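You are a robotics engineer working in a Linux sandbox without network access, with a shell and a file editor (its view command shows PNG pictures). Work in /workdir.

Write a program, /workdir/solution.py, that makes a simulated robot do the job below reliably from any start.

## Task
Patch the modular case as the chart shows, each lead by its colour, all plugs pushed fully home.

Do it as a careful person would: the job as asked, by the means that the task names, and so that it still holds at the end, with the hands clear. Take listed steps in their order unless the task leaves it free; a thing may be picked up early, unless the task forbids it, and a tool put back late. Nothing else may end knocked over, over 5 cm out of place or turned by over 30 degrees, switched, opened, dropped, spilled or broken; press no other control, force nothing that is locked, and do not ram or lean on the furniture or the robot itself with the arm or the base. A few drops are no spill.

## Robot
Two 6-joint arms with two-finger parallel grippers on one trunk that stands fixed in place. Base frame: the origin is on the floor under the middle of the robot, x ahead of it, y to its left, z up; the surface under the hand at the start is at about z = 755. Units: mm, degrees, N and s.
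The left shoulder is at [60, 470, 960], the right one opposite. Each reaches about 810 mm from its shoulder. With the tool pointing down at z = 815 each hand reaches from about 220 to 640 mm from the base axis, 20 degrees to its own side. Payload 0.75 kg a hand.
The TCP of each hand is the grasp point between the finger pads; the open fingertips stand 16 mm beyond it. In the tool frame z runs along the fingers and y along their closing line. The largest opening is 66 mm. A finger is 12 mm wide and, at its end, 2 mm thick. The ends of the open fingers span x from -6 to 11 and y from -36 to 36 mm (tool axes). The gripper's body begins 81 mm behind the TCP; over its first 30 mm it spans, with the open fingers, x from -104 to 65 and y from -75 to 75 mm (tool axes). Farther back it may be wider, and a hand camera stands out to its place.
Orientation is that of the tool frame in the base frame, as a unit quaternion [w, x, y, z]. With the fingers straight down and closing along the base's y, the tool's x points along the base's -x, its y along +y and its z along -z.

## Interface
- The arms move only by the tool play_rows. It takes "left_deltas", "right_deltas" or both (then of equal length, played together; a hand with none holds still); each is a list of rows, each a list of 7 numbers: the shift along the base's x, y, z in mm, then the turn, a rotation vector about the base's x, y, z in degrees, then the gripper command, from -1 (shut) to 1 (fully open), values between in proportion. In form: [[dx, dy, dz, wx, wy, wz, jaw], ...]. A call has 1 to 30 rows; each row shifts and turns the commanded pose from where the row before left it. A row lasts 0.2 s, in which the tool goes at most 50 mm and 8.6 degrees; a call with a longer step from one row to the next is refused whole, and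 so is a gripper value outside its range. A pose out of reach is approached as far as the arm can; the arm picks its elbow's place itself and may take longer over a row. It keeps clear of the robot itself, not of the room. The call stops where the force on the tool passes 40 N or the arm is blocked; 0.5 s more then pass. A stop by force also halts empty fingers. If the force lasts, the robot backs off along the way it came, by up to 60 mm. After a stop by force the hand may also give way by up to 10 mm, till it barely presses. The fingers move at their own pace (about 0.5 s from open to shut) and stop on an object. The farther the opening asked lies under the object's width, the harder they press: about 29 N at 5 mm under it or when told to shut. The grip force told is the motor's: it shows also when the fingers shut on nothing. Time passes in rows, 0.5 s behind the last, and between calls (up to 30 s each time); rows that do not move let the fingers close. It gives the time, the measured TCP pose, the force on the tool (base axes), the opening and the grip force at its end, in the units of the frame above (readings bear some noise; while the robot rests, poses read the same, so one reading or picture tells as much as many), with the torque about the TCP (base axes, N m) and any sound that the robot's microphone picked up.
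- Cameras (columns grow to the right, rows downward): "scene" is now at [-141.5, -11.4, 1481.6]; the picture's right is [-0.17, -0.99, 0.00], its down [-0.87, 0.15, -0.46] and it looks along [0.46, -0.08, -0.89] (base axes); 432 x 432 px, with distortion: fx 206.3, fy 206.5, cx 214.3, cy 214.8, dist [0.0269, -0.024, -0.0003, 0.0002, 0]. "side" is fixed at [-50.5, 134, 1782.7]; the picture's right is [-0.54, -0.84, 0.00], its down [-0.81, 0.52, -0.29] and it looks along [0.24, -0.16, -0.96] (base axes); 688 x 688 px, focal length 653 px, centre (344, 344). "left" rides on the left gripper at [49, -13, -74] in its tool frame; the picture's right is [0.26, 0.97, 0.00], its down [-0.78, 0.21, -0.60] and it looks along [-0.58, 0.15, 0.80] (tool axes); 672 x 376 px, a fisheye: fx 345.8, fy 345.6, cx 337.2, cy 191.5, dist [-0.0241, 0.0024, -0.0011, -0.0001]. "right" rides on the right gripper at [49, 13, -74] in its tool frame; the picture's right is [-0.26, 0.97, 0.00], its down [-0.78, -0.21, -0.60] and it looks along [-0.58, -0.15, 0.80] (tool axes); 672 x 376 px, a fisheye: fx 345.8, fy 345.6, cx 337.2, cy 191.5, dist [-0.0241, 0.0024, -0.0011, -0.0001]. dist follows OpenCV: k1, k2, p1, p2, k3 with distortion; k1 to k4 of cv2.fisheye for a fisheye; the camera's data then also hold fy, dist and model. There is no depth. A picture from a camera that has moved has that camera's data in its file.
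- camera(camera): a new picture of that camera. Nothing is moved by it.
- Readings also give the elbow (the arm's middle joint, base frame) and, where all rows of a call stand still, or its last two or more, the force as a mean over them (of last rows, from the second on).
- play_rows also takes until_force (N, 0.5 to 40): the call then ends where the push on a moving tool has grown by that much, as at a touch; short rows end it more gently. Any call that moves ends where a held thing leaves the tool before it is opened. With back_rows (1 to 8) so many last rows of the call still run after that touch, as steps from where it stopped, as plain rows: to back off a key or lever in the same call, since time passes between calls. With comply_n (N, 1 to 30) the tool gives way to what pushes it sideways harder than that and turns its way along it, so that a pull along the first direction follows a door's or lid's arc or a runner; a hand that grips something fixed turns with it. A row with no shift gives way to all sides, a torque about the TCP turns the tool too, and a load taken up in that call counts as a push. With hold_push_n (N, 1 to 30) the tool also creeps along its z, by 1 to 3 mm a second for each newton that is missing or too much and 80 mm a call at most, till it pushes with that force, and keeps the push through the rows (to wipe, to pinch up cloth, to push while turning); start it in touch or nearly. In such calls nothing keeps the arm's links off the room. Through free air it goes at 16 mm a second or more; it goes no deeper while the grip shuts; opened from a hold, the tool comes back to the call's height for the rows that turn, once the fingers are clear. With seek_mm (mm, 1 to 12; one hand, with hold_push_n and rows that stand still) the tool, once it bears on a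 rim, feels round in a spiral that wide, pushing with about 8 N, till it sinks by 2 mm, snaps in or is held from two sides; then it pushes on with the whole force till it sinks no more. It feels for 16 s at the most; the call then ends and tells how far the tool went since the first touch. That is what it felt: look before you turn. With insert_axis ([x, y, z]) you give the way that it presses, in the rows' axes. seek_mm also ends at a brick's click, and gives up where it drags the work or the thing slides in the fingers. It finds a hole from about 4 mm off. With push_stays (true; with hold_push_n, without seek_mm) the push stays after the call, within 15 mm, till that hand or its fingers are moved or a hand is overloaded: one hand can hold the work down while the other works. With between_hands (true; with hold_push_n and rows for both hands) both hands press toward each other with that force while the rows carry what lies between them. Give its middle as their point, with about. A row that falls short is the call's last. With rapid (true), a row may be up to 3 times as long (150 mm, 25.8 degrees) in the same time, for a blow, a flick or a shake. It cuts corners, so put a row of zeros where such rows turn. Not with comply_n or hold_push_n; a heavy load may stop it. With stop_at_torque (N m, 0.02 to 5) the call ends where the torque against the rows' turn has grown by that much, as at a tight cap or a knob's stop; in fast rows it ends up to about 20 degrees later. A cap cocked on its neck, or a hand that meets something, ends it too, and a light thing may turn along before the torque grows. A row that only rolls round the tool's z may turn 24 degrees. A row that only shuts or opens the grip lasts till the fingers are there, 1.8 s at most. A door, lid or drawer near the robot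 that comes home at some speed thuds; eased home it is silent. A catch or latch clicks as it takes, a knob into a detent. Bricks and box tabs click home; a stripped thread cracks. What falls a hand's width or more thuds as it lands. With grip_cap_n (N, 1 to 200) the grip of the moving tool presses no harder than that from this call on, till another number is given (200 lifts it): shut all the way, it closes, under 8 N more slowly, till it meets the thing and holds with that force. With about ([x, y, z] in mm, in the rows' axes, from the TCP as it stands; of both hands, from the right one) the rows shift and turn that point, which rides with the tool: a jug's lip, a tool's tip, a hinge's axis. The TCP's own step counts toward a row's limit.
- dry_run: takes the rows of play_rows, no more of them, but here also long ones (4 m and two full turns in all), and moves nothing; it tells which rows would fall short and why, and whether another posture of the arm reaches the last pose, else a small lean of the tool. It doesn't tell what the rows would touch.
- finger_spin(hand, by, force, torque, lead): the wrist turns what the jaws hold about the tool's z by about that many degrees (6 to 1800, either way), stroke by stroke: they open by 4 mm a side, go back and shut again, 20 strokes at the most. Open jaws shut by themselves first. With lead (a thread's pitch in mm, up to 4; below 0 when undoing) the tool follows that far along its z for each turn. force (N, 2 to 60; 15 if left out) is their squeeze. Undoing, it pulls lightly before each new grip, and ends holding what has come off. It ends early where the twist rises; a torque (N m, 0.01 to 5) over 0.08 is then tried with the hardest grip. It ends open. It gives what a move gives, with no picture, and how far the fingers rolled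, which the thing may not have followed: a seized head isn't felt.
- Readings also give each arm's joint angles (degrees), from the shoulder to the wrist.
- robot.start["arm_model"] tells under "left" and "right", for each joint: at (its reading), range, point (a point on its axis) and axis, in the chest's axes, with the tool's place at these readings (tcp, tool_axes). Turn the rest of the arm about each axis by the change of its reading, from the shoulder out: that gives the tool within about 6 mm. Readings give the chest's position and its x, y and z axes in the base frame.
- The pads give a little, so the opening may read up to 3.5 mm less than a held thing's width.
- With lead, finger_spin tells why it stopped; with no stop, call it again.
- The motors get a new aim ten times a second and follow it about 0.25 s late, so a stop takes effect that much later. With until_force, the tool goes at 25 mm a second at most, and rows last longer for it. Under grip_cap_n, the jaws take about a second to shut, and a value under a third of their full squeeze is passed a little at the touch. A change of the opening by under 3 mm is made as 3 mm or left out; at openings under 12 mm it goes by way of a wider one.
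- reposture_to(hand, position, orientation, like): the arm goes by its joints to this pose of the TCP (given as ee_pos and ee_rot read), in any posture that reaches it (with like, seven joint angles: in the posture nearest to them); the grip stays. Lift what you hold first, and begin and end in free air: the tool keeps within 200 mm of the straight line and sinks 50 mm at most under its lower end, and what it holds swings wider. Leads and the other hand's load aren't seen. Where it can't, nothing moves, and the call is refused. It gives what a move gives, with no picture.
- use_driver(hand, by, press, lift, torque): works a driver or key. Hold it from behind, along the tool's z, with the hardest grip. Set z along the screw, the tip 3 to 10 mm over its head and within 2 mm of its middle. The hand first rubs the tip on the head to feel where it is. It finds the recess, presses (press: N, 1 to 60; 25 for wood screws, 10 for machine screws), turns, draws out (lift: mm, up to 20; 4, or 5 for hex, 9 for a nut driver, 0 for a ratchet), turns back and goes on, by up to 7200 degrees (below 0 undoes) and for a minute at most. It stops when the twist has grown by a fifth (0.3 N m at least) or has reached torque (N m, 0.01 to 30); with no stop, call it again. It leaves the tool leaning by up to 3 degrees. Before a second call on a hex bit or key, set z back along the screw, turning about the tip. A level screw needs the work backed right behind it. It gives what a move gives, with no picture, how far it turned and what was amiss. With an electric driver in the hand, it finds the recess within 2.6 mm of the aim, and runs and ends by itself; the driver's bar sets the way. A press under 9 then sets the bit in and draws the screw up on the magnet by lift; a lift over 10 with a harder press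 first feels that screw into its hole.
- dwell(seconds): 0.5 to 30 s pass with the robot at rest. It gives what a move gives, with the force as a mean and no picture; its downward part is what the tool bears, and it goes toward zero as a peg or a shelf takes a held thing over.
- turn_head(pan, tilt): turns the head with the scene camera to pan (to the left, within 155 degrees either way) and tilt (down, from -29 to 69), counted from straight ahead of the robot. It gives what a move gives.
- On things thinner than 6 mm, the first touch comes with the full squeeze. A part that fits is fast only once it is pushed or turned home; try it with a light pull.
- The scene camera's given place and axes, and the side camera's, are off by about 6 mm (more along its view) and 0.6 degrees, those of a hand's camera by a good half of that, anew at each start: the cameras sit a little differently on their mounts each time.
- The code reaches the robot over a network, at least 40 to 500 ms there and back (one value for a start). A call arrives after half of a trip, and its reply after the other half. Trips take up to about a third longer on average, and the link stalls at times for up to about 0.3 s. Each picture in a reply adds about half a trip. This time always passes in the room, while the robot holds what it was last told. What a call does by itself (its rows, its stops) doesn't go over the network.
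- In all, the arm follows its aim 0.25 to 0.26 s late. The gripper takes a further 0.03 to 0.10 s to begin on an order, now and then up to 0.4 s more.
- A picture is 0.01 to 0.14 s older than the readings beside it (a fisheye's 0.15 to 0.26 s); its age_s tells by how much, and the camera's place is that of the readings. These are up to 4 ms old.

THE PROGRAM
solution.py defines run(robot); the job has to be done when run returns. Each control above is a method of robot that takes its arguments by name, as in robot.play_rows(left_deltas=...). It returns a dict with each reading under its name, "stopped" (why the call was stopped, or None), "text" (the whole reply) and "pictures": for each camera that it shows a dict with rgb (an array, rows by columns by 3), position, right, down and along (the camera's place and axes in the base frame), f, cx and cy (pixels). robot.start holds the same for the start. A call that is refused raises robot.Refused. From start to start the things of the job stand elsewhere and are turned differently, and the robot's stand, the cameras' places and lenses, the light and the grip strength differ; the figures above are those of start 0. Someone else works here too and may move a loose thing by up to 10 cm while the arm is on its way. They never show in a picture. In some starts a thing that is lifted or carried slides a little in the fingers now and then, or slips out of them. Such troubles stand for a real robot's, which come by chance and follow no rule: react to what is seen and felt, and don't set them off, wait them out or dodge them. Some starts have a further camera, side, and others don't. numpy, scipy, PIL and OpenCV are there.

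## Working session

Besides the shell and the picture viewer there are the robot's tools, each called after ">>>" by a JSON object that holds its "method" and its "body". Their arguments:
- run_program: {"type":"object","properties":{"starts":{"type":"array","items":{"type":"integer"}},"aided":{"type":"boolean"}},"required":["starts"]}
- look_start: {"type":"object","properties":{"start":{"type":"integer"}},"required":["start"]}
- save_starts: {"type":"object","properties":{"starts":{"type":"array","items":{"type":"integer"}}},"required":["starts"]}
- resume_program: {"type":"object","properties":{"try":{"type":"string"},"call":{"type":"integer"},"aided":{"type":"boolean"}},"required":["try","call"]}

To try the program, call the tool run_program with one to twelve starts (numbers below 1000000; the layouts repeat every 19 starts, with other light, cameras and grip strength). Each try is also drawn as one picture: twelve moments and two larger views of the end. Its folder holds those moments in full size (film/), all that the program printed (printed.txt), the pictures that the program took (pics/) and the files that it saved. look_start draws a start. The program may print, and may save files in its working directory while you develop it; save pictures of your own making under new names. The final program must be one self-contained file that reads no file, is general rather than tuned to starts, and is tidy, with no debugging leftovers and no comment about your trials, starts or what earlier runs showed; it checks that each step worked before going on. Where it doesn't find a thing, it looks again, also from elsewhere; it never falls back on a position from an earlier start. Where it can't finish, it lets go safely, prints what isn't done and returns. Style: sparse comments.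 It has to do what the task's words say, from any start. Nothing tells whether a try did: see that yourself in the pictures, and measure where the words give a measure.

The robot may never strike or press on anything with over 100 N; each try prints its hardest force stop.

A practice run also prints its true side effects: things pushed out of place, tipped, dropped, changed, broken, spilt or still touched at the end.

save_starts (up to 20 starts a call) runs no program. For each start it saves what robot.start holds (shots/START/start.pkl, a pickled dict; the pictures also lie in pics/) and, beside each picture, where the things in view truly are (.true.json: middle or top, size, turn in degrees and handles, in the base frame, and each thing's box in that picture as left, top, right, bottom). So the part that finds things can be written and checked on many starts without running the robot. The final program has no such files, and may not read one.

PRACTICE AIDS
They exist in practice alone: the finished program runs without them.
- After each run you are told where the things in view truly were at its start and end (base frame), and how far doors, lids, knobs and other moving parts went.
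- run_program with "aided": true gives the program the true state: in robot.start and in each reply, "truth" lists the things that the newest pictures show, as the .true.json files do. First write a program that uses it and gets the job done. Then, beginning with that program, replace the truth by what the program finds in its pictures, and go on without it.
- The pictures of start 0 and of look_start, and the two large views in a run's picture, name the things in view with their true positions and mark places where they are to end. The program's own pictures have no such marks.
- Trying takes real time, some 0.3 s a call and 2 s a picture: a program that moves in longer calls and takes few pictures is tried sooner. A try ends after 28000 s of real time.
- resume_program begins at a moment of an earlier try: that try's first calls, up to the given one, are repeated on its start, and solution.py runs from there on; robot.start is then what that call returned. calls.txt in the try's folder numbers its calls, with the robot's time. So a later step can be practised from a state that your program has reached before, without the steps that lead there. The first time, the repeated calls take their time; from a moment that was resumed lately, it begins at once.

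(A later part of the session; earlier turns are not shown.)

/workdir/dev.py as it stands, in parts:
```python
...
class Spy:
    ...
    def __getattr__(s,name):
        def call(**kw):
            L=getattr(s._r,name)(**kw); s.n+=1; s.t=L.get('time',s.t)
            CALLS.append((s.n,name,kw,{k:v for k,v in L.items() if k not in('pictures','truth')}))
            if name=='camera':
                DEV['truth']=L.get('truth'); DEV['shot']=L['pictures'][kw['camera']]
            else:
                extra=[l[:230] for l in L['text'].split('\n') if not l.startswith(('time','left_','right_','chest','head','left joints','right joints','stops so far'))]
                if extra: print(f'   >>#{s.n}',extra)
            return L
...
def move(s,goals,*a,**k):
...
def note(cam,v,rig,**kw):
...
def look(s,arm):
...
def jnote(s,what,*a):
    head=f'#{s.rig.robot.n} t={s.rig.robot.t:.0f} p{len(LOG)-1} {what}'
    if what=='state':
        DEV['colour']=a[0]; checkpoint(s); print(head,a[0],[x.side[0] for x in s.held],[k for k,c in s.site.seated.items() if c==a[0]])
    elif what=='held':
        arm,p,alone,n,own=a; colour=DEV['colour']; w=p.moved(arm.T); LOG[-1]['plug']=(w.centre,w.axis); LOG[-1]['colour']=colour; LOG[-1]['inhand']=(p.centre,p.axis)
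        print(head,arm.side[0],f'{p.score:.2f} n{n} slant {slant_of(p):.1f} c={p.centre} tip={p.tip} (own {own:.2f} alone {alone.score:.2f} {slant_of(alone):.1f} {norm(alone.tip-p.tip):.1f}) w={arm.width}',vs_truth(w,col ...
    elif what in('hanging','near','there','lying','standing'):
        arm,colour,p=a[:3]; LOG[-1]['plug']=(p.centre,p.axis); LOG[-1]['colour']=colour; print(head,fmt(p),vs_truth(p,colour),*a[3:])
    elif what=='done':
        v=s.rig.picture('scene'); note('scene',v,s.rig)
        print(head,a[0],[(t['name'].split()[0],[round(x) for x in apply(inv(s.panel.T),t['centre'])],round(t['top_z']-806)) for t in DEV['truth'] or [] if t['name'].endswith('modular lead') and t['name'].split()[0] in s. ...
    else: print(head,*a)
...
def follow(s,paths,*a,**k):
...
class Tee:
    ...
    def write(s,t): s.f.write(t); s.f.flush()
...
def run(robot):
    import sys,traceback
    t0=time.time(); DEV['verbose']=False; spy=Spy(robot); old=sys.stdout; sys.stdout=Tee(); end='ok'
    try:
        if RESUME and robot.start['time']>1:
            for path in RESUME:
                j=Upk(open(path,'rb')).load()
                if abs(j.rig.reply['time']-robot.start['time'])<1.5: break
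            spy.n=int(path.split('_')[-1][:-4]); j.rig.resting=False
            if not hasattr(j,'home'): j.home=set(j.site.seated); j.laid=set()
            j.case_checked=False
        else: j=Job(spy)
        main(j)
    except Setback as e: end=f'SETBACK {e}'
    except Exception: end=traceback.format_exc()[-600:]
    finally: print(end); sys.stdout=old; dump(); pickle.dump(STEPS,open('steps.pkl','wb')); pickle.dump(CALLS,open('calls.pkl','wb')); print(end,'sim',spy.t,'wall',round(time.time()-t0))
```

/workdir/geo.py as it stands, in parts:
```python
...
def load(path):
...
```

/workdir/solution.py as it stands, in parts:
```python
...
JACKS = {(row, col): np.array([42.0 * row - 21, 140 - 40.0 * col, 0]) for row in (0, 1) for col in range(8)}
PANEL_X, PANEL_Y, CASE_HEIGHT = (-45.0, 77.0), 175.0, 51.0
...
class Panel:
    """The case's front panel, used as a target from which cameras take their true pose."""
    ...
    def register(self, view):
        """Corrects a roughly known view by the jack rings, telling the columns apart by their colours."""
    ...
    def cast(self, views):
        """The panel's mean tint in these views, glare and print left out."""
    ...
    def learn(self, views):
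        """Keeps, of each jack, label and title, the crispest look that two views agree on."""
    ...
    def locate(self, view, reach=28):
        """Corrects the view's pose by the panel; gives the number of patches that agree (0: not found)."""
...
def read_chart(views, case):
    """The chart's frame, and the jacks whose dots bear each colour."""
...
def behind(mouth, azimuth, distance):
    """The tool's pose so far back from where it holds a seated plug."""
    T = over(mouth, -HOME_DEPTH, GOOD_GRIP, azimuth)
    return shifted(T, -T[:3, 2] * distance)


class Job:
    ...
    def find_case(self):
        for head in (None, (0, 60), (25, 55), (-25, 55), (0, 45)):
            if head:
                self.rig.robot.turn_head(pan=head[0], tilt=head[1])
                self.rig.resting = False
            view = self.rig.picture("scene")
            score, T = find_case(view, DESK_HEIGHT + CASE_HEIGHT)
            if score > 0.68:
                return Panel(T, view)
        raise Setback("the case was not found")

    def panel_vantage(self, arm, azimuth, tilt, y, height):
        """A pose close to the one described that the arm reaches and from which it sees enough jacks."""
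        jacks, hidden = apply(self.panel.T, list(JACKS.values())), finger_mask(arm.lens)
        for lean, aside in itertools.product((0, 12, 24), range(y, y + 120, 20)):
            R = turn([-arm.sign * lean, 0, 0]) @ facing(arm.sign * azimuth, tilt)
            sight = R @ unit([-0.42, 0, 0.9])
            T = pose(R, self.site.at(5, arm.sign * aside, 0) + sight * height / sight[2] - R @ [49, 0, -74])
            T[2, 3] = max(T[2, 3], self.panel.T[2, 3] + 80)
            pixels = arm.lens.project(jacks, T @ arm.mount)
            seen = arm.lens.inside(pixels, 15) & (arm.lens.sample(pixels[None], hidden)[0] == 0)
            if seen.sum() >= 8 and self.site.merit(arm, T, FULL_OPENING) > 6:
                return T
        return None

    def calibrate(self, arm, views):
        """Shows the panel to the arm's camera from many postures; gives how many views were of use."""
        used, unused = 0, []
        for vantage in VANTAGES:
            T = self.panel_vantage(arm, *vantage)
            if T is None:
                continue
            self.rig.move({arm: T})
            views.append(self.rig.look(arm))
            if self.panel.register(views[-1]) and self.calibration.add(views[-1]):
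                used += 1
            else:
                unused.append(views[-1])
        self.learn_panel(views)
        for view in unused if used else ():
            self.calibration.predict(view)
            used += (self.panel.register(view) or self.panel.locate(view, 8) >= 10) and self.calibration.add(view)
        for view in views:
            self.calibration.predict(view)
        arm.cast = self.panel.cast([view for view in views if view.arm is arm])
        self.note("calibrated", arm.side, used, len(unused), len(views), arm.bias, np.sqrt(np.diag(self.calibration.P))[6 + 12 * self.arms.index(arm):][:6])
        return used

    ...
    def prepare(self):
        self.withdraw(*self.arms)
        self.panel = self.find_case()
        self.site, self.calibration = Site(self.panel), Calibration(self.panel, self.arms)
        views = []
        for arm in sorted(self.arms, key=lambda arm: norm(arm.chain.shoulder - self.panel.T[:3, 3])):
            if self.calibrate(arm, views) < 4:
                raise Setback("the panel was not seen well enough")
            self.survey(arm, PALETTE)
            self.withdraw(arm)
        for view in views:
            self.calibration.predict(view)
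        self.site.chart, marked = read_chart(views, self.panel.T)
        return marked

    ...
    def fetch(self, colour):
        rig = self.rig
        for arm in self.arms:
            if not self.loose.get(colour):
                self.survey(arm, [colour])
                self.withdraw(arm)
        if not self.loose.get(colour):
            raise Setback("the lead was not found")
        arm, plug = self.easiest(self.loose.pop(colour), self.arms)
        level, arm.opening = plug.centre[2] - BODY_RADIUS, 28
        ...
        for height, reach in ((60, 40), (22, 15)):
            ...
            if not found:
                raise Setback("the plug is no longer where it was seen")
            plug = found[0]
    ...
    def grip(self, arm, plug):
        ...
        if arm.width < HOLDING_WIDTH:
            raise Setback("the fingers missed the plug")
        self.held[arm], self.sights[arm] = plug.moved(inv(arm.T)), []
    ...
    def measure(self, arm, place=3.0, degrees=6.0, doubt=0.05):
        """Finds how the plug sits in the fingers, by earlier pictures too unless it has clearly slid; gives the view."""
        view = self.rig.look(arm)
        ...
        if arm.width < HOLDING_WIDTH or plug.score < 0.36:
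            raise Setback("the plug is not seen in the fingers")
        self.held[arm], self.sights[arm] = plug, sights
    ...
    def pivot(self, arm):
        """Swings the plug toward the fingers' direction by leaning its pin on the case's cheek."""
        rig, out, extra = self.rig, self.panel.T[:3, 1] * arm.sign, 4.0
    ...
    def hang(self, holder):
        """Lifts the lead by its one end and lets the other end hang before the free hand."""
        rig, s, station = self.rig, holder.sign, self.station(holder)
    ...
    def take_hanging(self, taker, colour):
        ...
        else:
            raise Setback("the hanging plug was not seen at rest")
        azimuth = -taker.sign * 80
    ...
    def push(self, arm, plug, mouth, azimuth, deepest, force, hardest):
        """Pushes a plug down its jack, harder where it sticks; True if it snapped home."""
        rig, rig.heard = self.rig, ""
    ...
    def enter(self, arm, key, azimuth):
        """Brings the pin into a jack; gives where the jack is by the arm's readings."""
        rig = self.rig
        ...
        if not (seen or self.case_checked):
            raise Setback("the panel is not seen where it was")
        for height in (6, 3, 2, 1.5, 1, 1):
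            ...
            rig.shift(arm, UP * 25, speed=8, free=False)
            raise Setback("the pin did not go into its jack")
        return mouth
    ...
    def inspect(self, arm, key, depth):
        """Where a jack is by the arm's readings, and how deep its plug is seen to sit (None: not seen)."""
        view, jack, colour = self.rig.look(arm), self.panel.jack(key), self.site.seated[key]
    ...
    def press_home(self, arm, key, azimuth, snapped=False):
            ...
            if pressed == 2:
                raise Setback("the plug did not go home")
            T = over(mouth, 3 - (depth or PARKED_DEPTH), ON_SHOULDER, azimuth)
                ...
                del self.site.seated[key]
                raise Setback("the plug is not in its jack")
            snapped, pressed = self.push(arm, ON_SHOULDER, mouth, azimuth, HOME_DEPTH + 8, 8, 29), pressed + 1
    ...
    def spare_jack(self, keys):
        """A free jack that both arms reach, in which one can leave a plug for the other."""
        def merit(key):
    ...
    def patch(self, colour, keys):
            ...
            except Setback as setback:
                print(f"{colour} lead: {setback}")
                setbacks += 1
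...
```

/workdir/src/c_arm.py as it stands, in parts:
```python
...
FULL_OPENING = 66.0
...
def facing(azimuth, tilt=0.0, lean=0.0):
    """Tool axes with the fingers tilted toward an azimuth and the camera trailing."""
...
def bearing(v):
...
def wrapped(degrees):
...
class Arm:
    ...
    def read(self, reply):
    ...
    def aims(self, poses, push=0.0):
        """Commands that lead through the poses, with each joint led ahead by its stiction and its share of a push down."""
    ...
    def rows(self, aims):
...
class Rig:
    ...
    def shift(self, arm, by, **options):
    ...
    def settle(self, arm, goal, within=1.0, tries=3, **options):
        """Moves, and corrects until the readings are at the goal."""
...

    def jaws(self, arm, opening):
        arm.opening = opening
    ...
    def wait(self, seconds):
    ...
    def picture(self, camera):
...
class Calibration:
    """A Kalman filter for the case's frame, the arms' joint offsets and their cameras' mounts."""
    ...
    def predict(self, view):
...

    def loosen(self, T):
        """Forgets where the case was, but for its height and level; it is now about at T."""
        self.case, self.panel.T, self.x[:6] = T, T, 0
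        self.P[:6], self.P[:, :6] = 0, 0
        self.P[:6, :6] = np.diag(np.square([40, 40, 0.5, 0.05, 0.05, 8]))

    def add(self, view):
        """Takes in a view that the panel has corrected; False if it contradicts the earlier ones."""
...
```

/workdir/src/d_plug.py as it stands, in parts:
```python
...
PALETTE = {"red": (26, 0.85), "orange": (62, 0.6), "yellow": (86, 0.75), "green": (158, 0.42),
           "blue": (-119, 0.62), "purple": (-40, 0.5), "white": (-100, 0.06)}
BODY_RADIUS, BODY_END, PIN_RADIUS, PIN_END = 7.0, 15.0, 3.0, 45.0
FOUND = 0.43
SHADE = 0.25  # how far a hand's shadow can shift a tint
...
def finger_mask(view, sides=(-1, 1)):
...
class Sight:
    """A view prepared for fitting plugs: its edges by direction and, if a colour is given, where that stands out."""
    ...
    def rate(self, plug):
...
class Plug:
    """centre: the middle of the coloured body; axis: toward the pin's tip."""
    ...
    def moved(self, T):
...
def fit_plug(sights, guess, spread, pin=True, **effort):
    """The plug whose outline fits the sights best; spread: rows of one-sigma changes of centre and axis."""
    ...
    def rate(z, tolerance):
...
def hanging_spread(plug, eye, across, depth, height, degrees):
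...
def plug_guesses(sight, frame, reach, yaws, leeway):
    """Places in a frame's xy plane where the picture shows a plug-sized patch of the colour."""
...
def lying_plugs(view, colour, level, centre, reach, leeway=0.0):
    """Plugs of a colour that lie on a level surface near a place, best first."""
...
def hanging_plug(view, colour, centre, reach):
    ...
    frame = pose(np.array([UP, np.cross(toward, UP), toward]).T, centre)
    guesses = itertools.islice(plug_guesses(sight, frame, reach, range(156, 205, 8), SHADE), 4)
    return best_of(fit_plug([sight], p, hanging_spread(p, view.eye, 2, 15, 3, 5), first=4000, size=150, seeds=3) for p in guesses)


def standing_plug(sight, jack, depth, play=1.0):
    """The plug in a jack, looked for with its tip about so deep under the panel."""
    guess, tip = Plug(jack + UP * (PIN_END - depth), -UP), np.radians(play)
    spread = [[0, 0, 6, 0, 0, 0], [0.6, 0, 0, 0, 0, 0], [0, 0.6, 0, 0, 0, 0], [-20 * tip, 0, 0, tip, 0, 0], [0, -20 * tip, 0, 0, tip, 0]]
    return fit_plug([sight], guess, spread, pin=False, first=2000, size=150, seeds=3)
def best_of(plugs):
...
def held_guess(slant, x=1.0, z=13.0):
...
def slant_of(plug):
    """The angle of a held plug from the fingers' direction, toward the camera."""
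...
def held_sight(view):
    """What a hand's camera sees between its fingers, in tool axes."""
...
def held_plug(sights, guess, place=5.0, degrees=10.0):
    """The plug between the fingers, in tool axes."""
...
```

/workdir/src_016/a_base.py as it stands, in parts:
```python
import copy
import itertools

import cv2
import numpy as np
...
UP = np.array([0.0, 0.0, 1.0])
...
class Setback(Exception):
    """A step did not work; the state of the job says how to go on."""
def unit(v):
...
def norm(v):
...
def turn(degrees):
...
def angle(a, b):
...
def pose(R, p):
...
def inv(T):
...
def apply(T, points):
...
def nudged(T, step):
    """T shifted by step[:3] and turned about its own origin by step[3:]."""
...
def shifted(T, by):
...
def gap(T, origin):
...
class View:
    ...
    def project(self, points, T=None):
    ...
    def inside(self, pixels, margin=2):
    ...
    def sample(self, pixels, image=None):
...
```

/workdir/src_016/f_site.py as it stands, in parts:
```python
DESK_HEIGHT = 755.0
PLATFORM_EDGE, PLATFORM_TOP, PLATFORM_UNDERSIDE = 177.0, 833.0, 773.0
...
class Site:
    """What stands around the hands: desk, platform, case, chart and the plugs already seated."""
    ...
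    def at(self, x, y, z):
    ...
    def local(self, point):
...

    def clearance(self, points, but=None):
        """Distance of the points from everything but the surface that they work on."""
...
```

```bash
cd /workdir && python3 - <<'E'
def cut(s,a,b,new):
    i=s.index(a); k=s.index(b,i); return s[:i]+new+s[k:]
s=open('src/a_base.py').read()
s=s.replace("import itertools\n","import itertools\nimport re\n")
open('src/a_base.py','w').write(s)

s=open('src/c_arm.py').read()
s=cut(s,'    def loosen(','        self.P[:6], self.P','''    def loosen(self, T):
        """Forgets where on the desk the case was; it is now about at T."""
        self.case = self.panel.T = nudged(self.panel.T, gap(T, self.panel.T) * [1, 1, 0, 0, 0, 1])
        self.x[:6] = 0
''')
s=s.replace('''    def jaws(self, arm, opening):''','''    def shortfall(self, arm, T, push=0.0):
        """By how many mm the robot would stop short of a nearby pose, to keep clear of itself."""
        row = arm.rows(copy.deepcopy(arm).aims([T], push))[0].tolist()
        text = self.robot.dry_run(**{arm.side + "_deltas": [row]})["text"]
        return max(map(float, re.findall(r"short by ([\\d.]+)", text)), default=0.0)

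    def jaws(self, arm, opening):''').replace("copy.deepcopy(arm)","copy.copy(arm)")
open('src/c_arm.py','w').write(s)

s=open('src/d_plug.py').read()
s=s.replace('''    guesses = itertools.islice(plug_guesses(sight, frame, reach, range(156, 205, 8), SHADE), 4)
    return best_of(fit_plug([sight], p, hanging_spread(p, view.eye, 2, 15, 3, 5), first=4000, size=150, seeds=3) for p in guesses)
''','''    plugs = [fit_plug([sight], guess, hanging_spread(guess, view.eye, 2, 15, 3, 5), first=4000, size=150, seeds=3)
             for guess in plug_guesses(sight, frame, reach, range(156, 205, 8), SHADE)]
    return best_of(plug for plug in plugs if angle(plug.axis, -UP) < 18)
''')
s=s.replace('''def standing_plug(sight, jack, depth, play=1.0):
    """The plug in a jack, looked for with its tip about so deep under the panel."""
    guess, tip = Plug(jack + UP * (PIN_END - depth), -UP), np.radians(play)
''','''def standing_plug(view, colour, jack, depth):
    """The plug in a jack, looked for with its tip about so deep under the panel."""
    sight = Sight(view, None if colour == "white" else colour)
    guess, tip = Plug(jack + UP * (PIN_END - depth), -UP), np.radians(1.5)
''')
open('src/d_plug.py','w').write(s)

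s=open('src/f_site.py').read()
s=s.replace('''    def clearance(self, points''','''    def level_at(self, point):
        """The height of the surface under a point."""
        x, y, _ = self.local(point)
        if point[0] < PLATFORM_EDGE + 10:
            return PLATFORM_TOP
        return self.panel.T[2, 3] if PANEL_X[0] < x < PANEL_X[1] and abs(y) < PANEL_Y else self.desk

    def clearance(self, points''')
open('src/f_site.py','w').write(s)
E
cat > src/g_job.py <<'E'


PICK_TILT, CARRY_SLANT = -25.0, 25.0
HANG_HEIGHT, CARRY_HEIGHT = 1165.0, 70.0
HOME_DEPTH, PARKED_DEPTH = 30.0, 16.0
GOOD_GRIP = held_guess(CARRY_SLANT)
ON_SHOULDER = held_guess(CARRY_SLANT, 9.8, 31.1)  # a plug with the fingertips on the top of its body
PAD = np.array([0.0, 0.0, 12.0])
HOLDING_WIDTH = 10.5
# Looks at the panel, as the left arm takes them: azimuth, tilt, offset from the middle, height.
VANTAGES = ((0, -5, 0, 220), (0, -20, 80, 190), (0, 15, 60, 190), (-70, 28, 30, 160), (-80, 0, 0, 170),
            (-80, -20, 60, 180), (-45, -10, 60, 190), (45, -25, 80, 170), (90, -25, 90, 170))


def gripping(R, point):
    return pose(R, point - R @ PAD)


def watching(R, point, height):
    """The tool's pose with its camera so high over a point, which it sees past the fingertips."""
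    sight = R @ unit([-0.42, 0, 0.9])
    return pose(R, point + sight * height / sight[2] - R @ [49, 0, -74])


def over(mouth, height, plug, azimuth):
    """The tool's pose with its plug upright and the tip so high over a jack."""
    R = facing(azimuth, slant_of(plug))
    R = turn(np.degrees(np.cross(R @ plug.axis, -UP))) @ R
    return pose(R, mouth + UP * height - R @ plug.tip)


def behind(mouth, azimuth, distance):
    """The tool's pose so far back from where it holds a seated plug."""
    T = over(mouth, -HOME_DEPTH, GOOD_GRIP, azimuth)
    return shifted(T, -T[:3, 2] * distance)


def patching_order(marked):
    """Hands that come from the front tip loops backward: none should then lie over a jack that is still to be plugged."""
    def covered(order):
        return sum(row * (min(c for _, c in marked[first]) <= col <= max(c for _, c in marked[first]))
                   for first, later in itertools.combinations(order, 2) for row, col in marked[later])
    return min(itertools.permutations(marked), key=covered)


class Job:
    def __init__(self, robot):
        self.rig = Rig(robot)
        self.arms = self.rig.arms
        self.marked, self.loose, self.held, self.sights = {}, {}, {}, {}
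        self.pressed, self.home, self.case_checked = set(), set(), False

    # Getting to know the place

    def withdraw(self, *arms):
        self.rig.move({arm: pose(facing(-arm.sign * 40, 10), [230, arm.sign * 330, 1050]) for arm in arms})

    def find_case(self):
        for head in (None, (0, 60), (25, 55), (-25, 55), (0, 45)):
            if head:
                self.rig.robot.turn_head(pan=head[0], tilt=head[1])
                self.rig.resting = False
            view = self.rig.picture("scene")
            score, T = find_case(view, DESK_HEIGHT + CASE_HEIGHT)
            self.note("far", score)
            if score > 0.62:
                return Panel(T, view)
        raise Setback("the case was not found")

    def panel_vantage(self, arm, azimuth, tilt, y, height):
        """A pose close to the one described that the arm reaches and from which it sees enough jacks."""
        jacks, hidden = apply(self.panel.T, list(JACKS.values())), finger_mask(arm.lens)
        for lean, aside in itertools.product((0, 12, 24), range(y, y + 120, 20)):
            R = turn([-arm.sign * lean, 0, 0]) @ facing(arm.sign * azimuth, tilt)
            T = watching(R, self.site.at(5, arm.sign * aside, 0), height)
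            T[2, 3] = max(T[2, 3], self.panel.T[2, 3] + 80)
            pixels = arm.lens.project(jacks, T @ arm.mount)
            seen = arm.lens.inside(pixels, 15) & (arm.lens.sample(pixels[None], hidden)[0] == 0)
            if seen.sum() >= 8 and self.site.merit(arm, T, FULL_OPENING) > 6:
                return T
        return None

    def calibrate(self, arm, views):
        """Shows the panel to the arm's camera from many postures; gives how many views were of use."""
        used, unused = 0, []
        for vantage in VANTAGES:
            T = self.panel_vantage(arm, *vantage)
            if T is None:
                continue
            self.rig.move({arm: T})
            views.append(self.rig.look(arm))
            if self.panel.register(views[-1]) and self.calibration.add(views[-1]):
                used += 1
            else:
                unused.append(views[-1])
        for view in views:
            self.calibration.predict(view)
        self.panel.learn([view for view in views if self.panel.register(view)][:9])
        for view in unused if used else ():
            self.calibration.predict(view)
            used += (self.panel.register(view) or self.panel.locate(view, 8) >= 10) and self.calibration.add(view)
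        for view in views:
            self.calibration.predict(view)
        arm.cast = self.panel.cast([view for view in views if view.arm is arm])
        self.note("calibrated", arm.side, used, len(unused), len(views), arm.bias)
        return used

    def study_chart(self, views):
        """Reads the chart, looking at it again from nearer until it agrees with itself and with the leads at hand."""
        for tilt in (30, 40, None):
            for view in views:
                self.calibration.predict(view)
            self.site.chart, marked = read_chart(views, self.panel.T)
            self.marked = {colour: keys for colour, keys in marked.items() if len(keys) == 2}
            at_hand = {colour for colour, plugs in self.loose.items() if len(plugs) >= 2}
            self.note("chart", marked, at_hand)
            if tilt is None or self.marked == marked and at_hand <= marked.keys():
                return
            for arm in self.arms:
                T = pose(facing(-arm.sign * 25, tilt), self.site.at(-30, arm.sign * (3 * tilt - 30), 120))
                if self.site.merit(arm, T, FULL_OPENING) > 0:
                    self.rig.move({arm: T})
                    views.append(self.rig.look(arm))
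                    self.withdraw(arm)

    def prepare(self):
        self.withdraw(*self.arms)
        self.panel = self.find_case()
        self.site, self.calibration = Site(self.panel), Calibration(self.panel, self.arms)
        views, self.loose = [], {}
        for arm in sorted(self.arms, key=lambda arm: norm(arm.chain.shoulder - self.panel.T[:3, 3])):
            if self.calibrate(arm, views) < 4:
                raise Setback("the panel was not seen well enough")
            self.survey(arm, PALETTE, *next(self.lookouts(arm)))
            self.withdraw(arm)
        self.study_chart(views)

    def follow_case(self, view):
        """Finds the panel in a view, wherever it is, and takes note if the case has moved."""
        view.T, view.slack = view.expected, (15.0, 4.0)
        if not (self.panel.locate(view) or self.panel.register(view)):
            return False
        self.calibration.predict(known := copy.copy(view))
        self.note("case", gap(view.T, known.T))
        if self.calibration.add(view):
            return True
        self.calibration.loosen(known.T @ inv(view.T) @ self.panel.T)
        return bool(self.panel.locate(known)) and self.calibration.add(known)

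    def check_case(self):
        """Makes sure of where the case is, by a free hand's camera if there is one."""
        free = [arm for arm in self.arms if arm not in self.held]
        for _ in range(2):
            for arm in free:
                arm.opening, found = FULL_OPENING, False
                for azimuth, tilt, y in ((-30, 10, 40), (-60, 0, 60), (0, -5, 80)):
                    T = self.panel_vantage(arm, azimuth, tilt, y + 70 * len(self.held), 260)
                    if not found and T is not None:
                        self.rig.move({arm: T})
                        found = self.follow_case(self.rig.look(arm))
                self.withdraw(arm)
                if found:
                    return True
            if not free:
                self.meet(azimuth=45)
                if any(self.follow_case(self.rig.look(arm)) for arm in self.arms):
                    return True
            self.calibration.loosen(self.find_case().T)
        return False

    # Picking a plug up

    def lookouts(self, arm):
        """Poses from which an arm looks for leads, with the place that each shows; the likeliest comes first."""
        site, s = self.site, arm.sign
        yield pose(facing(s * 90, PICK_TILT), site.at(50, s * 310, 125)), site.at(45, s * 280, 0)
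        spots = [site.at(x, s * y, 0) for x, y in ((-20, 370), (130, 370), (150, 250), (-40, 220), (0, 70))]
        for spot in spots + [np.array([120.0, s * y, 0]) for y in (60, 220)]:
            spot[2] = site.level_at(spot)
            poses = [watching(facing(s * azimuth, -15), spot, 230) for azimuth in (-70, 0, 90)]
            T = max(poses, key=lambda T: site.merit(arm, T, FULL_OPENING))
            if site.merit(arm, T, FULL_OPENING) > 0:
                yield T, spot

    def survey(self, arm, colours, T, spot):
        """Notes the plugs that lie around a place."""
        arm.opening = FULL_OPENING
        self.rig.move({arm: T})
        view = self.rig.look(arm)
        levels = {self.site.level_at(spot + [x, y, 0]) for x in (-90, 0, 90) for y in (-60, 0, 60)}
        for colour, level in itertools.product(colours, levels):
            found = lying_plugs(view, colour, level, spot, 200)
            self.loose.setdefault(colour, []).extend(p for p in found if self.site.level_at(p.centre) == level)

    def pick_pose(self, plug, lean=0.0):
        R = turn(plug.axis * plug.axis[1] * lean) @ facing(bearing(plug.axis) + 180, PICK_TILT)
        return gripping(R, plug.centre - 2 * plug.axis)

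    def picks(self, colour):
        """The ends of the likeliest lead of a colour that can be taken, each with an arm; the easiest comes first."""
        plugs = self.loose.get(colour, [])
        best = max(plugs, key=lambda p: p.score - norm(p.centre - self.panel.T[:3, 3]) / 2000, default=None)
        ends = [p for p in plugs if norm(p.centre - best.centre) < 300 and p.score > best.score - 0.1]
        options = [(self.site.merit(arm, self.pick_pose(p), 28) + p.score, arm, p) for p in ends for arm in self.arms]
        return [option[1:] for option in sorted(options, key=lambda option: -option[0]) if option[0] > 1]

    def search(self, colour):
        for count in (1, None):
            for arm in self.arms:
                for lookout in itertools.islice(self.lookouts(arm), count):
                    if not self.picks(colour):
                        self.loose[colour] = []
                        self.survey(arm, [colour], *lookout)
                self.withdraw(arm)
                if self.picks(colour):
                    return
        raise Setback("the lead was not found where a hand can take it")

    def hover(self, colour):
        """Brings a hand over an end of the lead; gives the arm, the plug and the lean that clears the robot's body."""
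        if not self.picks(colour):
            self.search(colour)
        options = self.picks(colour)
        del self.loose[colour]
        for arm, plug in options:
            arm.opening = 28
            self.rig.move({arm: shifted(self.pick_pose(plug, 8), UP * 130)})
            for lean, allowed in itertools.chain(((lean, 0) for lean in (0, 8, 16, 24)), [(0, 5)]):
                if self.rig.shortfall(arm, shifted(self.pick_pose(plug, lean), UP * (allowed - 5))) <= allowed:
                    return arm, plug, lean
            self.withdraw(arm)
        raise Setback("the lead lies too close to the robot")

    def fetch(self, colour):
        rig, (arm, plug, lean) = self.rig, self.hover(colour)
        level = self.site.level_at(plug.centre)
        for height, reach in ((60, 25), (22, 15)):
            rig.settle(arm, shifted(self.pick_pose(plug, lean), UP * height), within=4)
            found = lying_plugs(rig.look(arm), colour, level, plug.centre, reach, SHADE)
            found = [p for p in found if angle(p.axis, plug.axis) < 40]
            if not found:
                raise Setback("the plug is no longer where it was seen")
            plug = found[0]
        self.note("lying", arm, colour, plug, lean)
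        for height in (9, 4, 1.5, 0):
            rig.move({arm: shifted(self.pick_pose(plug, lean), UP * height)}, speed=8)
        self.grip(arm, plug)
        rig.move({arm: shifted(self.pick_pose(plug, lean), UP * 45)}, speed=15)
        self.measure(arm)

    def grip(self, arm, plug):
        self.rig.jaws(arm, 0)
        if arm.width < HOLDING_WIDTH:
            raise Setback("the fingers missed the plug")
        self.held[arm], self.sights[arm] = plug.moved(inv(arm.T)), []

    def release(self, arm):
        self.held.pop(arm, None)
        self.rig.jaws(arm, 26)

    def measure(self, arm, place=3.0, degrees=6.0, doubt=0.05):
        """Finds how the plug sits in the fingers, by earlier pictures too unless it has clearly slid; gives the view."""
        view = self.rig.look(arm)
        sight = held_sight(view)
        plug = held_plug([sight], self.held[arm], place, degrees)
        if plug.score < 0.55:
            guesses = (held_guess(20), held_guess(50), held_guess(25, 5, 22))
            plug = best_of([plug] + [held_plug([sight], guess, 6, 12) for guess in guesses])
        sights, alone = self.sights[arm][-3:] + [sight], plug
        if len(sights) > 1:
            joint = held_plug(sights, self.held[arm], 1.5, 3)
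            plug, sights = (joint, sights) if sight.rate(joint) > plug.score - doubt else (plug, [sight])
        self.note("held", arm, plug, alone, len(sights), sight.rate(plug))
        self.held[arm], self.sights[arm] = plug, sights
        if arm.width < HOLDING_WIDTH or plug.score < 0.33:
            raise Setback("the plug is not seen in the fingers")
        return view

    def pivot(self, arm):
        """Swings the plug toward the fingers' direction by leaning its pin on the case's cheek."""
        rig, out, extra = self.rig, self.panel.T[:3, 1] * arm.sign, 4.0
        for _ in range(3):
            plug = self.held[arm]
            start = slant_of(plug)
            if start < CARRY_SLANT + 7:
                return
            hinge = plug.centre + plug.axis * ((PAD - plug.centre) @ plug.axis)
            length = norm(plug.tip - hinge) - PIN_RADIUS
            ball = self.site.at(45, arm.sign * (PANEL_Y + PIN_RADIUS), -24)

            def leaning(share, back):
                tilt = min(start - CARRY_SLANT, 15) * (1 - share)
                swing = np.radians(start + (CARRY_SLANT - start) * share - tilt)
                R = facing(bearing(out), tilt)
                return pose(R, ball + (length * np.sin(swing) + back) * out + length * np.cos(swing) * UP - R @ hinge)

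            if (arm.T[:3, 3] - ball) @ out < 40:
                rig.shift(arm, UP * max(ball[2] + 260 - arm.T[2, 3], 0), speed=15)
                rig.move({arm: shifted(leaning(0, 50), UP * 240)}, speed=20)
            rig.move({arm: shifted(leaning(0, 20), UP * 15)}, speed=20)
            rig.settle(arm, leaning(0, 5), within=2, speed=10)
            rig.follow({arm: [leaning(share, -extra) for share in np.linspace(0, 1, 10)]}, free=False)
            rig.shift(arm, out * 35 + UP * 15, speed=12)
            centre = hinge + GOOD_GRIP.axis * ((plug.centre - hinge) @ plug.axis)
            self.held[arm], self.sights[arm] = Plug(centre, GOOD_GRIP.axis), []
            self.measure(arm, 4, 10)
            extra += np.clip(0.4 * (slant_of(self.held[arm]) - CARRY_SLANT), 0, 4)

    def put_down(self, arm):
        """Lets a hand's end of the lead go without a fall: it then hangs from the other hand or lies on something."""
        rig, other = self.rig, self.rig.other(arm)
        if other in self.held:
            self.meet()
            rig.shift(other, UP * 170, speed=15)
        elif self.colour not in self.site.seated.values():
            T = pose(facing(arm.sign * 90, PICK_TILT), self.site.at(20, arm.sign * 400, 300))
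            rig.move({arm: shifted(arm.T, UP * max(T[2, 3] - arm.T[2, 3], 0))}, speed=15)
            rig.move({arm: T}, speed=20)
            rig.move({arm: pose(T[:3, :3], self.site.at(60, arm.sign * 270, 50 - CASE_HEIGHT))}, speed=15)
        else:
            rig.shift(arm, UP * (self.site.level_at(arm.T[:3, 3]) + 70 - arm.T[2, 3]), speed=10)
        self.release(arm)
        self.leave(arm)

    # Taking the hanging end

    def station(self, holder):
        return np.array([min(135, self.panel.T[0, 3] - 175), holder.sign * 50, HANG_HEIGHT])

    def meet(self, azimuth=70):
        x = self.station(self.arms[0])[0] + 10
        self.rig.move({arm: pose(facing(-arm.sign * azimuth, 26), [x, arm.sign * 90, 960]) for arm in self.arms}, speed=15)

    def hang(self, holder):
        """Lifts the lead by its one end and lets the other end hang before the free hand."""
        rig, s, station = self.rig, holder.sign, self.station(holder)
        taker = rig.other(holder)
        taker.opening = FULL_OPENING
        goals = {taker: pose(facing(s * 80, 28), [station[0] - 10, -s * 130, 960])}
        if wrapped(bearing(-holder.T[:3, 0]) * s) > -5:
            spot = holder.T[:2, 3] + [-20, s * 60]
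            rig.move({holder: pose(facing(s * 90, 0), [*spot, max(900, holder.T[2, 3])])}, speed=20)
            rig.move({holder: pose(facing(s * 60, -10), [*spot, HANG_HEIGHT])}, speed=25, eased=True)
            rig.move(goals | {holder: pose(facing(-s * 20, 15), [station[0], s * 230, HANG_HEIGHT])}, eased=True)
            goals = {}
        else:
            rig.shift(holder, UP * (HANG_HEIGHT - holder.T[2, 3]), speed=15)
        rig.move({holder: pose(facing(-s * 80, slant_of(self.held[holder])), station)}, eased=True)
        if goals:
            rig.move(goals)

    def await_hanging(self, taker, centre):
        plug = None
        for _ in range(10):
            before, plug = plug, hanging_plug(self.rig.look(taker), self.colour, centre, 70)
            self.note("hanging", taker, self.colour, plug, plug.centre - centre)
            if before and min(plug.score, before.score) > FOUND and norm((plug.centre - before.centre) * [1, 0.2, 1]) < 1.5:
                return plug
            self.rig.wait(0.9)
        raise Setback("the hanging plug was not seen at rest")

    def take_hanging(self, taker):
        rig, holder, colour = self.rig, self.rig.other(taker), self.colour
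        centre = holder.T[:3, 3] - 55 * unit(holder.T[:3, 0] * [1, 1, 0]) - 255 * UP
        plug = self.await_hanging(taker, centre)
        azimuth = -taker.sign * 80
        side = -np.sign((plug.centre - centre) @ holder.T[:3, 1]) * np.sign(holder.T[:3, 1] @ turn(UP * azimuth)[:, 1])
        across, R = turn(UP * azimuth)[:, 1] * side, facing(azimuth, CARRY_SLANT + 2, 9 * side)

        def grasp(back=0.0, aside=13.0):
            return shifted(gripping(R, plug.centre - 3 * plug.axis), unit(R[:, 2] * [1, 1, 0]) * (1.5 - back) - across * aside)

        def refit(sights, *spread):
            return fit_plug(sights, plug, hanging_spread(plug, sights[-1].view.eye, *spread), first=6000, size=200, seeds=3)

        sights = []
        for back, aside in ((70, 35), (45, -5)):
            rig.move({taker: grasp(back, aside)}, speed=15)
            sights.append(Sight(rig.look(taker), colour))
            plug = refit(sights, 4, 8, 3, 4)
            plug = best_of([plug, refit(sights[-1:], 3, 4, 2, 3)])
            self.note("near", taker, colour, plug)
        if plug.score < FOUND:
            raise Setback("the hanging plug was lost from sight")
        rig.move({taker: grasp(25)}, speed=10)
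        for _ in range(3):
            rig.settle(taker, grasp(), within=1.5, speed=6)
            plug = refit([Sight(rig.look(taker), colour)], 4, 4, 3, 3)
            miss = (grasp()[:3, 3] - taker.T[:3, 3]) @ R
            self.note("there", taker, colour, plug, plug.moved(inv(taker.T)).centre, miss)
            if plug.score < FOUND or norm(miss * [1, 0.3, 1]) < 3.5:
                break
        self.grip(taker, plug)
        self.meet()
        self.measure(taker, 4, 8)
        self.measure(holder)

    # Plugging in

    def approaches(self, arm, key, plug=None):
        """The ways for an arm to plug a jack, as merit and azimuth; the best comes first."""
        plug, mouth = plug or self.held.get(arm, GOOD_GRIP), self.panel.jack(key)

        def merit(azimuth):
            room = self.site.merit(arm, over(mouth, -HOME_DEPTH, plug, azimuth), 26, key)
            return room - abs(azimuth + arm.sign * 50) / 20 * np.clip(room / 10, 0, 1)
        return sorted(((merit(azimuth), azimuth) for azimuth in -arm.sign * np.arange(10, 125, 10)), reverse=True)

    def ease(self, arm, key, plug=None):
        return self.approaches(arm, key, plug)[0][0]

    def azimuth_for(self, arm, key):
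        """The best way to a jack at which the robot lets the hand press fully."""
        ways = self.approaches(arm, key)
        ways = [way for way in ways if way[0] > min(ways[0][0] - 1, 4)]
        for _, azimuth in ways:
            if not self.rig.shortfall(arm, over(self.panel.jack(key), -HOME_DEPTH - 3, ON_SHOULDER, azimuth), push=29):
                return azimuth
        return ways[0][1]

    def sight_jack(self, view, key):
        """Where a jack is by the readings of the arm that took the view; None if the panel isn't seen where it was."""
        view.slack = (1.5, 0.3)
        count = self.panel.locate(view, 5)
        self.note("panel", count, apply(view.expected @ inv(view.T), self.panel.jack(key)) - self.panel.jack(key))
        return apply(view.expected @ inv(view.T), self.panel.jack(key)) if count else None

    def push(self, arm, plug, mouth, azimuth, deepest, force, hardest):
        """Pushes a plug down its jack, harder where it sticks; True if it snapped home."""
        rig, rig.heard = self.rig, ""

        def depth():
            return mouth[2] - apply(arm.T, plug.tip)[2]

        def aim_at(deep, push):
            done = rig.follow({arm: [over(mouth, -deep, plug, azimuth)] * 2}, free=False, push=push)
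            self.note("push", round(deep), push, apply(arm.T, plug.tip) - mouth, arm.force, rig.heard)
            return done

        with contextlib.suppress(Setback):
            while force <= hardest and depth() < deepest and "snap" not in rig.heard:
                before = depth()
                if not aim_at(before + 3, force):
                    break
                force += 3 * (depth() - before < 2)
            if deepest >= PARKED_DEPTH:
                aim_at(depth(), 0)
        return "snap" in rig.heard

    def enter(self, arm, key, azimuth):
        """Brings the pin into a jack; gives where the jack is by the arm's readings."""
        rig = self.rig

        def lower(height, **options):
            rig.move({arm: over(mouth, height, self.held[arm], azimuth)}, **options)
            return apply(arm.T, self.held[arm].tip) - mouth

        view = self.measure(arm, 2, 4)
        mouth = self.sight_jack(view, key)
        seen = mouth is not None or self.follow_case(view)
        mouth = self.panel.jack(key) if mouth is None else mouth
        for height in (30, 10):
            lower(height, speed=12)
            nearer = self.sight_jack(self.measure(arm, 2, 3, doubt=0.12), key)
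            if nearer is not None:
                mouth, seen = nearer, True
        if not (seen or self.case_checked):
            raise Setback("the panel is not seen where it was")
        for height in (6, 3, 2, 1.5, 1, 1):
            if norm(lower(height)[:2]) < 0.6 and height < 4:
                break
        if lower(-6, speed=3, free=False)[2] < -1.5:
            self.push(arm, self.held[arm], mouth, azimuth, 11, 2, 5)
        self.measure(arm, 2, 3, doubt=0.12)
        miss = apply(arm.T, self.held[arm].tip) - mouth
        self.note("entered", miss)
        if miss[2] > -7 or norm(miss[:2]) > 4:
            raise Setback("the pin did not go into its jack")
        return mouth

    def insert(self, arm, key, home=True):
        rig, jack, other = self.rig, self.panel.jack(key), self.rig.other(arm)
        azimuth, tip = self.azimuth_for(arm, key), apply(arm.T, self.held[arm].tip) - jack
        self.note("insert", arm.side, key, azimuth, self.ease(arm, key), home)
        height = CARRY_HEIGHT if norm(tip[:2]) > 65 else np.clip(tip[2], 30, CARRY_HEIGHT)
        if tip[2] < height - 15 and other not in self.held:
            rig.shift(arm, UP * (height - tip[2]), speed=15)
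        goals = {arm: over(jack, height, self.held[arm], azimuth)}
        if other in self.held:
            goals[other] = pose(facing(-other.sign * 65, 26), [self.panel.T[0, 3] - 125, jack[1] + other.sign * 150, 915])
        rig.move(goals, speed=20)
        mouth = self.enter(arm, key, azimuth)
        plug, self.site.seated[key] = self.held.pop(arm), self.colour
        snapped = self.push(arm, plug, mouth, azimuth, *((HOME_DEPTH + 5, 5, 11) if home else (PARKED_DEPTH, 2, 5)))
        self.release(arm)
        rig.move({arm: behind(mouth, azimuth, 50)}, speed=10)
        if home:
            self.press_home(arm, key, azimuth, snapped)
        self.leave(arm)

    def leave(self, arm):
        self.rig.shift(arm, -arm.T[:3, 2] * 130, speed=20)
        self.withdraw(arm)

    # Plugs that stand in jacks

    def visit(self, arm, key):
        """Brings the open fingers from the front to just behind the plug in a jack; gives the azimuth."""
        azimuth, arm.opening = self.azimuth_for(arm, key), 26
        T = behind(self.panel.jack(key), azimuth, 50)
        front = -unit(T[:3, 2] * [1, 1, 0]) * 60
        self.rig.move({arm: shifted(T, front + UP * 140)})
        self.rig.move({arm: shifted(T, front + UP * 25)}, speed=20)
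        self.rig.move({arm: T}, speed=12)
        return azimuth

    def inspect(self, arm, key, depth):
        """Where a jack is by the arm's readings, and how deep its plug is seen to sit (None: not seen)."""
        view, jack, colour = self.rig.look(arm), self.panel.jack(key), self.site.seated[key]
        mouth = self.sight_jack(view, key)
        plug = standing_plug(view, colour, jack, depth)
        self.note("standing", arm, colour, plug, plug.tip - jack)
        if mouth is None:
            if plug.score < FOUND and not self.case_checked:
                raise Setback("the panel is not seen where it was")
            mouth = np.r_[plug.centre[:2], jack[2]] if plug.score > FOUND else jack
        return mouth, (jack[2] - plug.tip[2] if plug.score > FOUND else None)

    def forget(self, key):
        del self.site.seated[key]
        self.pressed.discard(key)
        self.home.discard(key)

    def press_home(self, arm, key, azimuth, felt=False):
        """Presses on the plug's shoulder, with the fingers shut round its neck, until it is felt and seen to be home."""
        rig = self.rig
        for attempt in range(3):
            if felt:
                self.pressed.add(key)
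            mouth, depth = self.inspect(arm, key, 26)
            if felt if depth is None else key in self.pressed and depth > HOME_DEPTH - 2:
                self.home.add(key)
                return
            if attempt == 2:
                raise Setback("the plug did not go home")
            T = over(mouth, 3 - (depth or PARKED_DEPTH + 4), ON_SHOULDER, azimuth)
            rig.move({arm: shifted(T, UP * 5)}, speed=8)
            rig.settle(arm, T, speed=8, tries=2)
            rig.jaws(arm, 0)
            self.note("neck", arm.width, gap(arm.T, T))
            if arm.width < 0.5:
                self.forget(key)
                raise Setback("the plug is not in its jack")
            self.push(arm, ON_SHOULDER, mouth, azimuth, HOME_DEPTH + 8, 8, 29)
            felt = True
            self.release(arm)
            rig.move({arm: behind(mouth, azimuth, 50)}, speed=10)

    def unplug(self, arm, key):
        rig, azimuth = self.rig, self.visit(arm, key)
        expected = HOME_DEPTH if key in self.pressed else PARKED_DEPTH
        mouth, depth = self.inspect(arm, key, expected)
        T = over(mouth, -(depth or expected), GOOD_GRIP, azimuth)
        for back in (10, 3, 0):
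            rig.move({arm: shifted(T, -T[:3, 2] * back)}, speed=8)
        self.forget(key)
        self.grip(arm, GOOD_GRIP.moved(T))
        for lift in (8, 16, 26):
            rig.move({arm: shifted(T, UP * lift)}, speed=5, free=False)
        rig.move({arm: shifted(T, UP * (expected + 30))}, speed=10)
        self.measure(arm)

    def review(self):
        """Looks along the panel from the front; a plug that is not seen to be home no longer counts as such."""
        seen = {}
        for arm, columns in zip(self.arms, ((0.5, 2), (6.5, 5, 3.5))):
            arm.opening = FULL_OPENING
            for column in columns:
                spot = self.site.at(-30, 140 - 40 * column, 0)
                poses = [behind(spot, -arm.sign * azimuth, 110) for azimuth in (20, 35, 50, 70)]
                T = next((T for T in poses if self.site.merit(arm, T, FULL_OPENING) > 4), None)
                if T is None:
                    continue
                self.rig.move({arm: T})
                view = self.rig.look(arm)
                self.sight_jack(view, (0, 0))
                for key in self.home:
                    if abs(key[1] - column) < 2.6:
                        plug = standing_plug(view, self.site.seated[key], self.panel.jack(key), 27)
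                        seen[key] = best_of([plug, seen.get(key, plug)])
            self.leave(arm)
        self.note("review", {key: (round(p.score, 2), round(self.panel.T[2, 3] - p.tip[2], 1)) for key, p in sorted(seen.items())})
        self.home = {key for key, plug in seen.items() if plug.score > FOUND and self.site.local(plug.tip)[2] < 3 - HOME_DEPTH}

    # One lead

    def spare_jack(self, keys):
        """A free jack that both arms reach, in which one can leave a plug for the other."""
        def merit(key):
            far = max(norm(JACKS[key] - JACKS[other]) for other in keys)
            return min(*(self.ease(arm, key, GOOD_GRIP) for arm in self.arms), 10) - far / 60
        return max((key for key in JACKS if key not in self.site.seated and key not in keys), key=merit)

    def handiest(self, keys):
        """The arm that best reaches these jacks, with the lead's loop ahead of it rather than under it."""
        middle = np.mean([JACKS[key][1] for key in self.marked[self.colour]])
        return max(self.arms, key=lambda arm: min(*(self.ease(arm, key) for key in keys), 6)
                   + np.sign(arm.sign * (JACKS[keys[0]][1] - middle)))

    def ill_held(self, arm):
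        plug = self.held[arm]
        return plug.score < 0.4 or not 8 < slant_of(plug) < 45 or not 4 < plug.centre[2] < 23

    def advance(self, keys):
        """Takes the next step for the lead in hand, by where its two ends are."""
        placed = [key for key, colour in self.site.seated.items() if colour == self.colour]
        parked = [key for key in placed if key not in keys]
        todo = sorted((key for key in keys if key not in placed), key=lambda key: key[1])
        holders = [arm for arm in self.arms if arm in self.held]
        loose = 2 - len(holders) - len(placed)
        if loose == 2:
            self.fetch(self.colour)
        elif loose == 1 and holders:
            self.pivot(holders[0])
            self.hang(holders[0])
            self.take_hanging(self.rig.other(holders[0]))
        elif loose == 1:
            self.unplug(self.handiest(placed), placed[0])
        elif len(holders) == 2 and any(map(self.ill_held, holders)):
            self.put_down(max(holders, key=self.ill_held))
            raise Setback("a plug sat badly in the fingers")
        elif holders:
            if len(holders) < len(todo):
                todo = [max(todo, key=lambda key: (self.ease(holders[0], key) > 2, norm(JACKS[key] - JACKS[parked[0]])))]
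            arm, key = min(zip(holders, todo), key=lambda plan: self.ease(*plan))
            self.insert(arm, *((key, True) if self.ease(arm, key) > 2 else (self.spare_jack(keys), False)))
        elif parked:
            self.unplug(self.handiest(parked[:1] + todo[:1]), parked[0])
        else:
            key = next(key for key in keys if key not in self.home)
            arm = self.handiest([key])
            self.press_home(arm, key, self.visit(arm, key))
            self.leave(arm)

    def recover(self):
        """Gets the hands into free air, and finds out what they still hold and where the case is."""
        rig = self.rig
        for arm in self.arms:
            if arm.load.any():
                rig.move({arm: arm.T}, free=False)
            if arm not in self.held or arm.width < HOLDING_WIDTH:
                self.release(arm)
            rise = self.panel.T[2, 3] + CARRY_HEIGHT + 55 - arm.T[2, 3]
            if rise > 10:
                rig.shift(arm, UP * rise, speed=10)
        for arm in self.arms:
            if arm not in self.held:
                self.withdraw(arm)
        self.case_checked = self.check_case()
        for arm in list(self.held):
            try:
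                self.measure(arm, 4, 8)
            except Setback:
                self.put_down(arm)

    def patch(self, colour):
        self.colour, keys, setbacks, shaken = colour, self.marked[colour], 0, False
        for _ in range(40):
            if self.home.issuperset(keys) or setbacks > 7:
                break
            self.note("state", colour, keys)
            try:
                if shaken:
                    self.recover()
                self.advance(keys)
                shaken = self.case_checked = False
            except Setback as setback:
                print(f"{colour} lead: {setback}")
                setbacks, shaken = setbacks + 1, True
        if shaken or self.held:
            self.let_go()
        self.note("done", colour)

    def let_go(self):
        for arm in self.arms:
            with contextlib.suppress(Setback):
                if arm in self.held:
                    self.put_down(arm)
                else:
                    self.release(arm)
                    self.leave(arm)
        self.held.clear()

    def undone(self):
        return [colour for colour in patching_order(self.marked) if not self.home.issuperset(self.marked[colour])]

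    def work(self):
        for colour in self.undone():
            self.patch(colour)
        self.review()
        for colour in self.undone():
            self.patch(colour)
E
sed -i 's/^import copy$/import contextlib\nimport copy/' src/a_base.py
python3 - <<'E'
s=open('/workdir/dev.py').read()
s=s.replace("""            if not hasattr(j,'home'): j.home=set(j.site.seated); j.laid=set()
            j.case_checked=False
""","")
s=s.replace("""        def call(**kw):
""","""        if name=='dry_run': return lambda **kw: (setattr(s,'n',s.n+1), s._r.dry_run(**kw))[1]
        def call(**kw):
""")
open('/workdir/dev.py','w').write(s)
E
cat > e15.py <<'E'
def main(j):
    j.prepare(); print(patching_order(j.marked),j.panel.T[:3,3],{c:[round(p.score,2) for p in P] for c,P in j.loose.items()})
    j.work(); print('UNDONE',j.undone())
E
./mk.sh dev.py e15.py; python3 -c "import ast;ast.parse(open('solution.py').read())"; grep -n dry_run runs/021_start8/calls.txt | head -2; tail -2 runs/021_start8/calls.txt | cut -c1-200
```

```text
2:2 2.6 s dry_run
3:3 2.7 s dry_run
376 18.6 s dry_run
377 18.7 s dry_run
```

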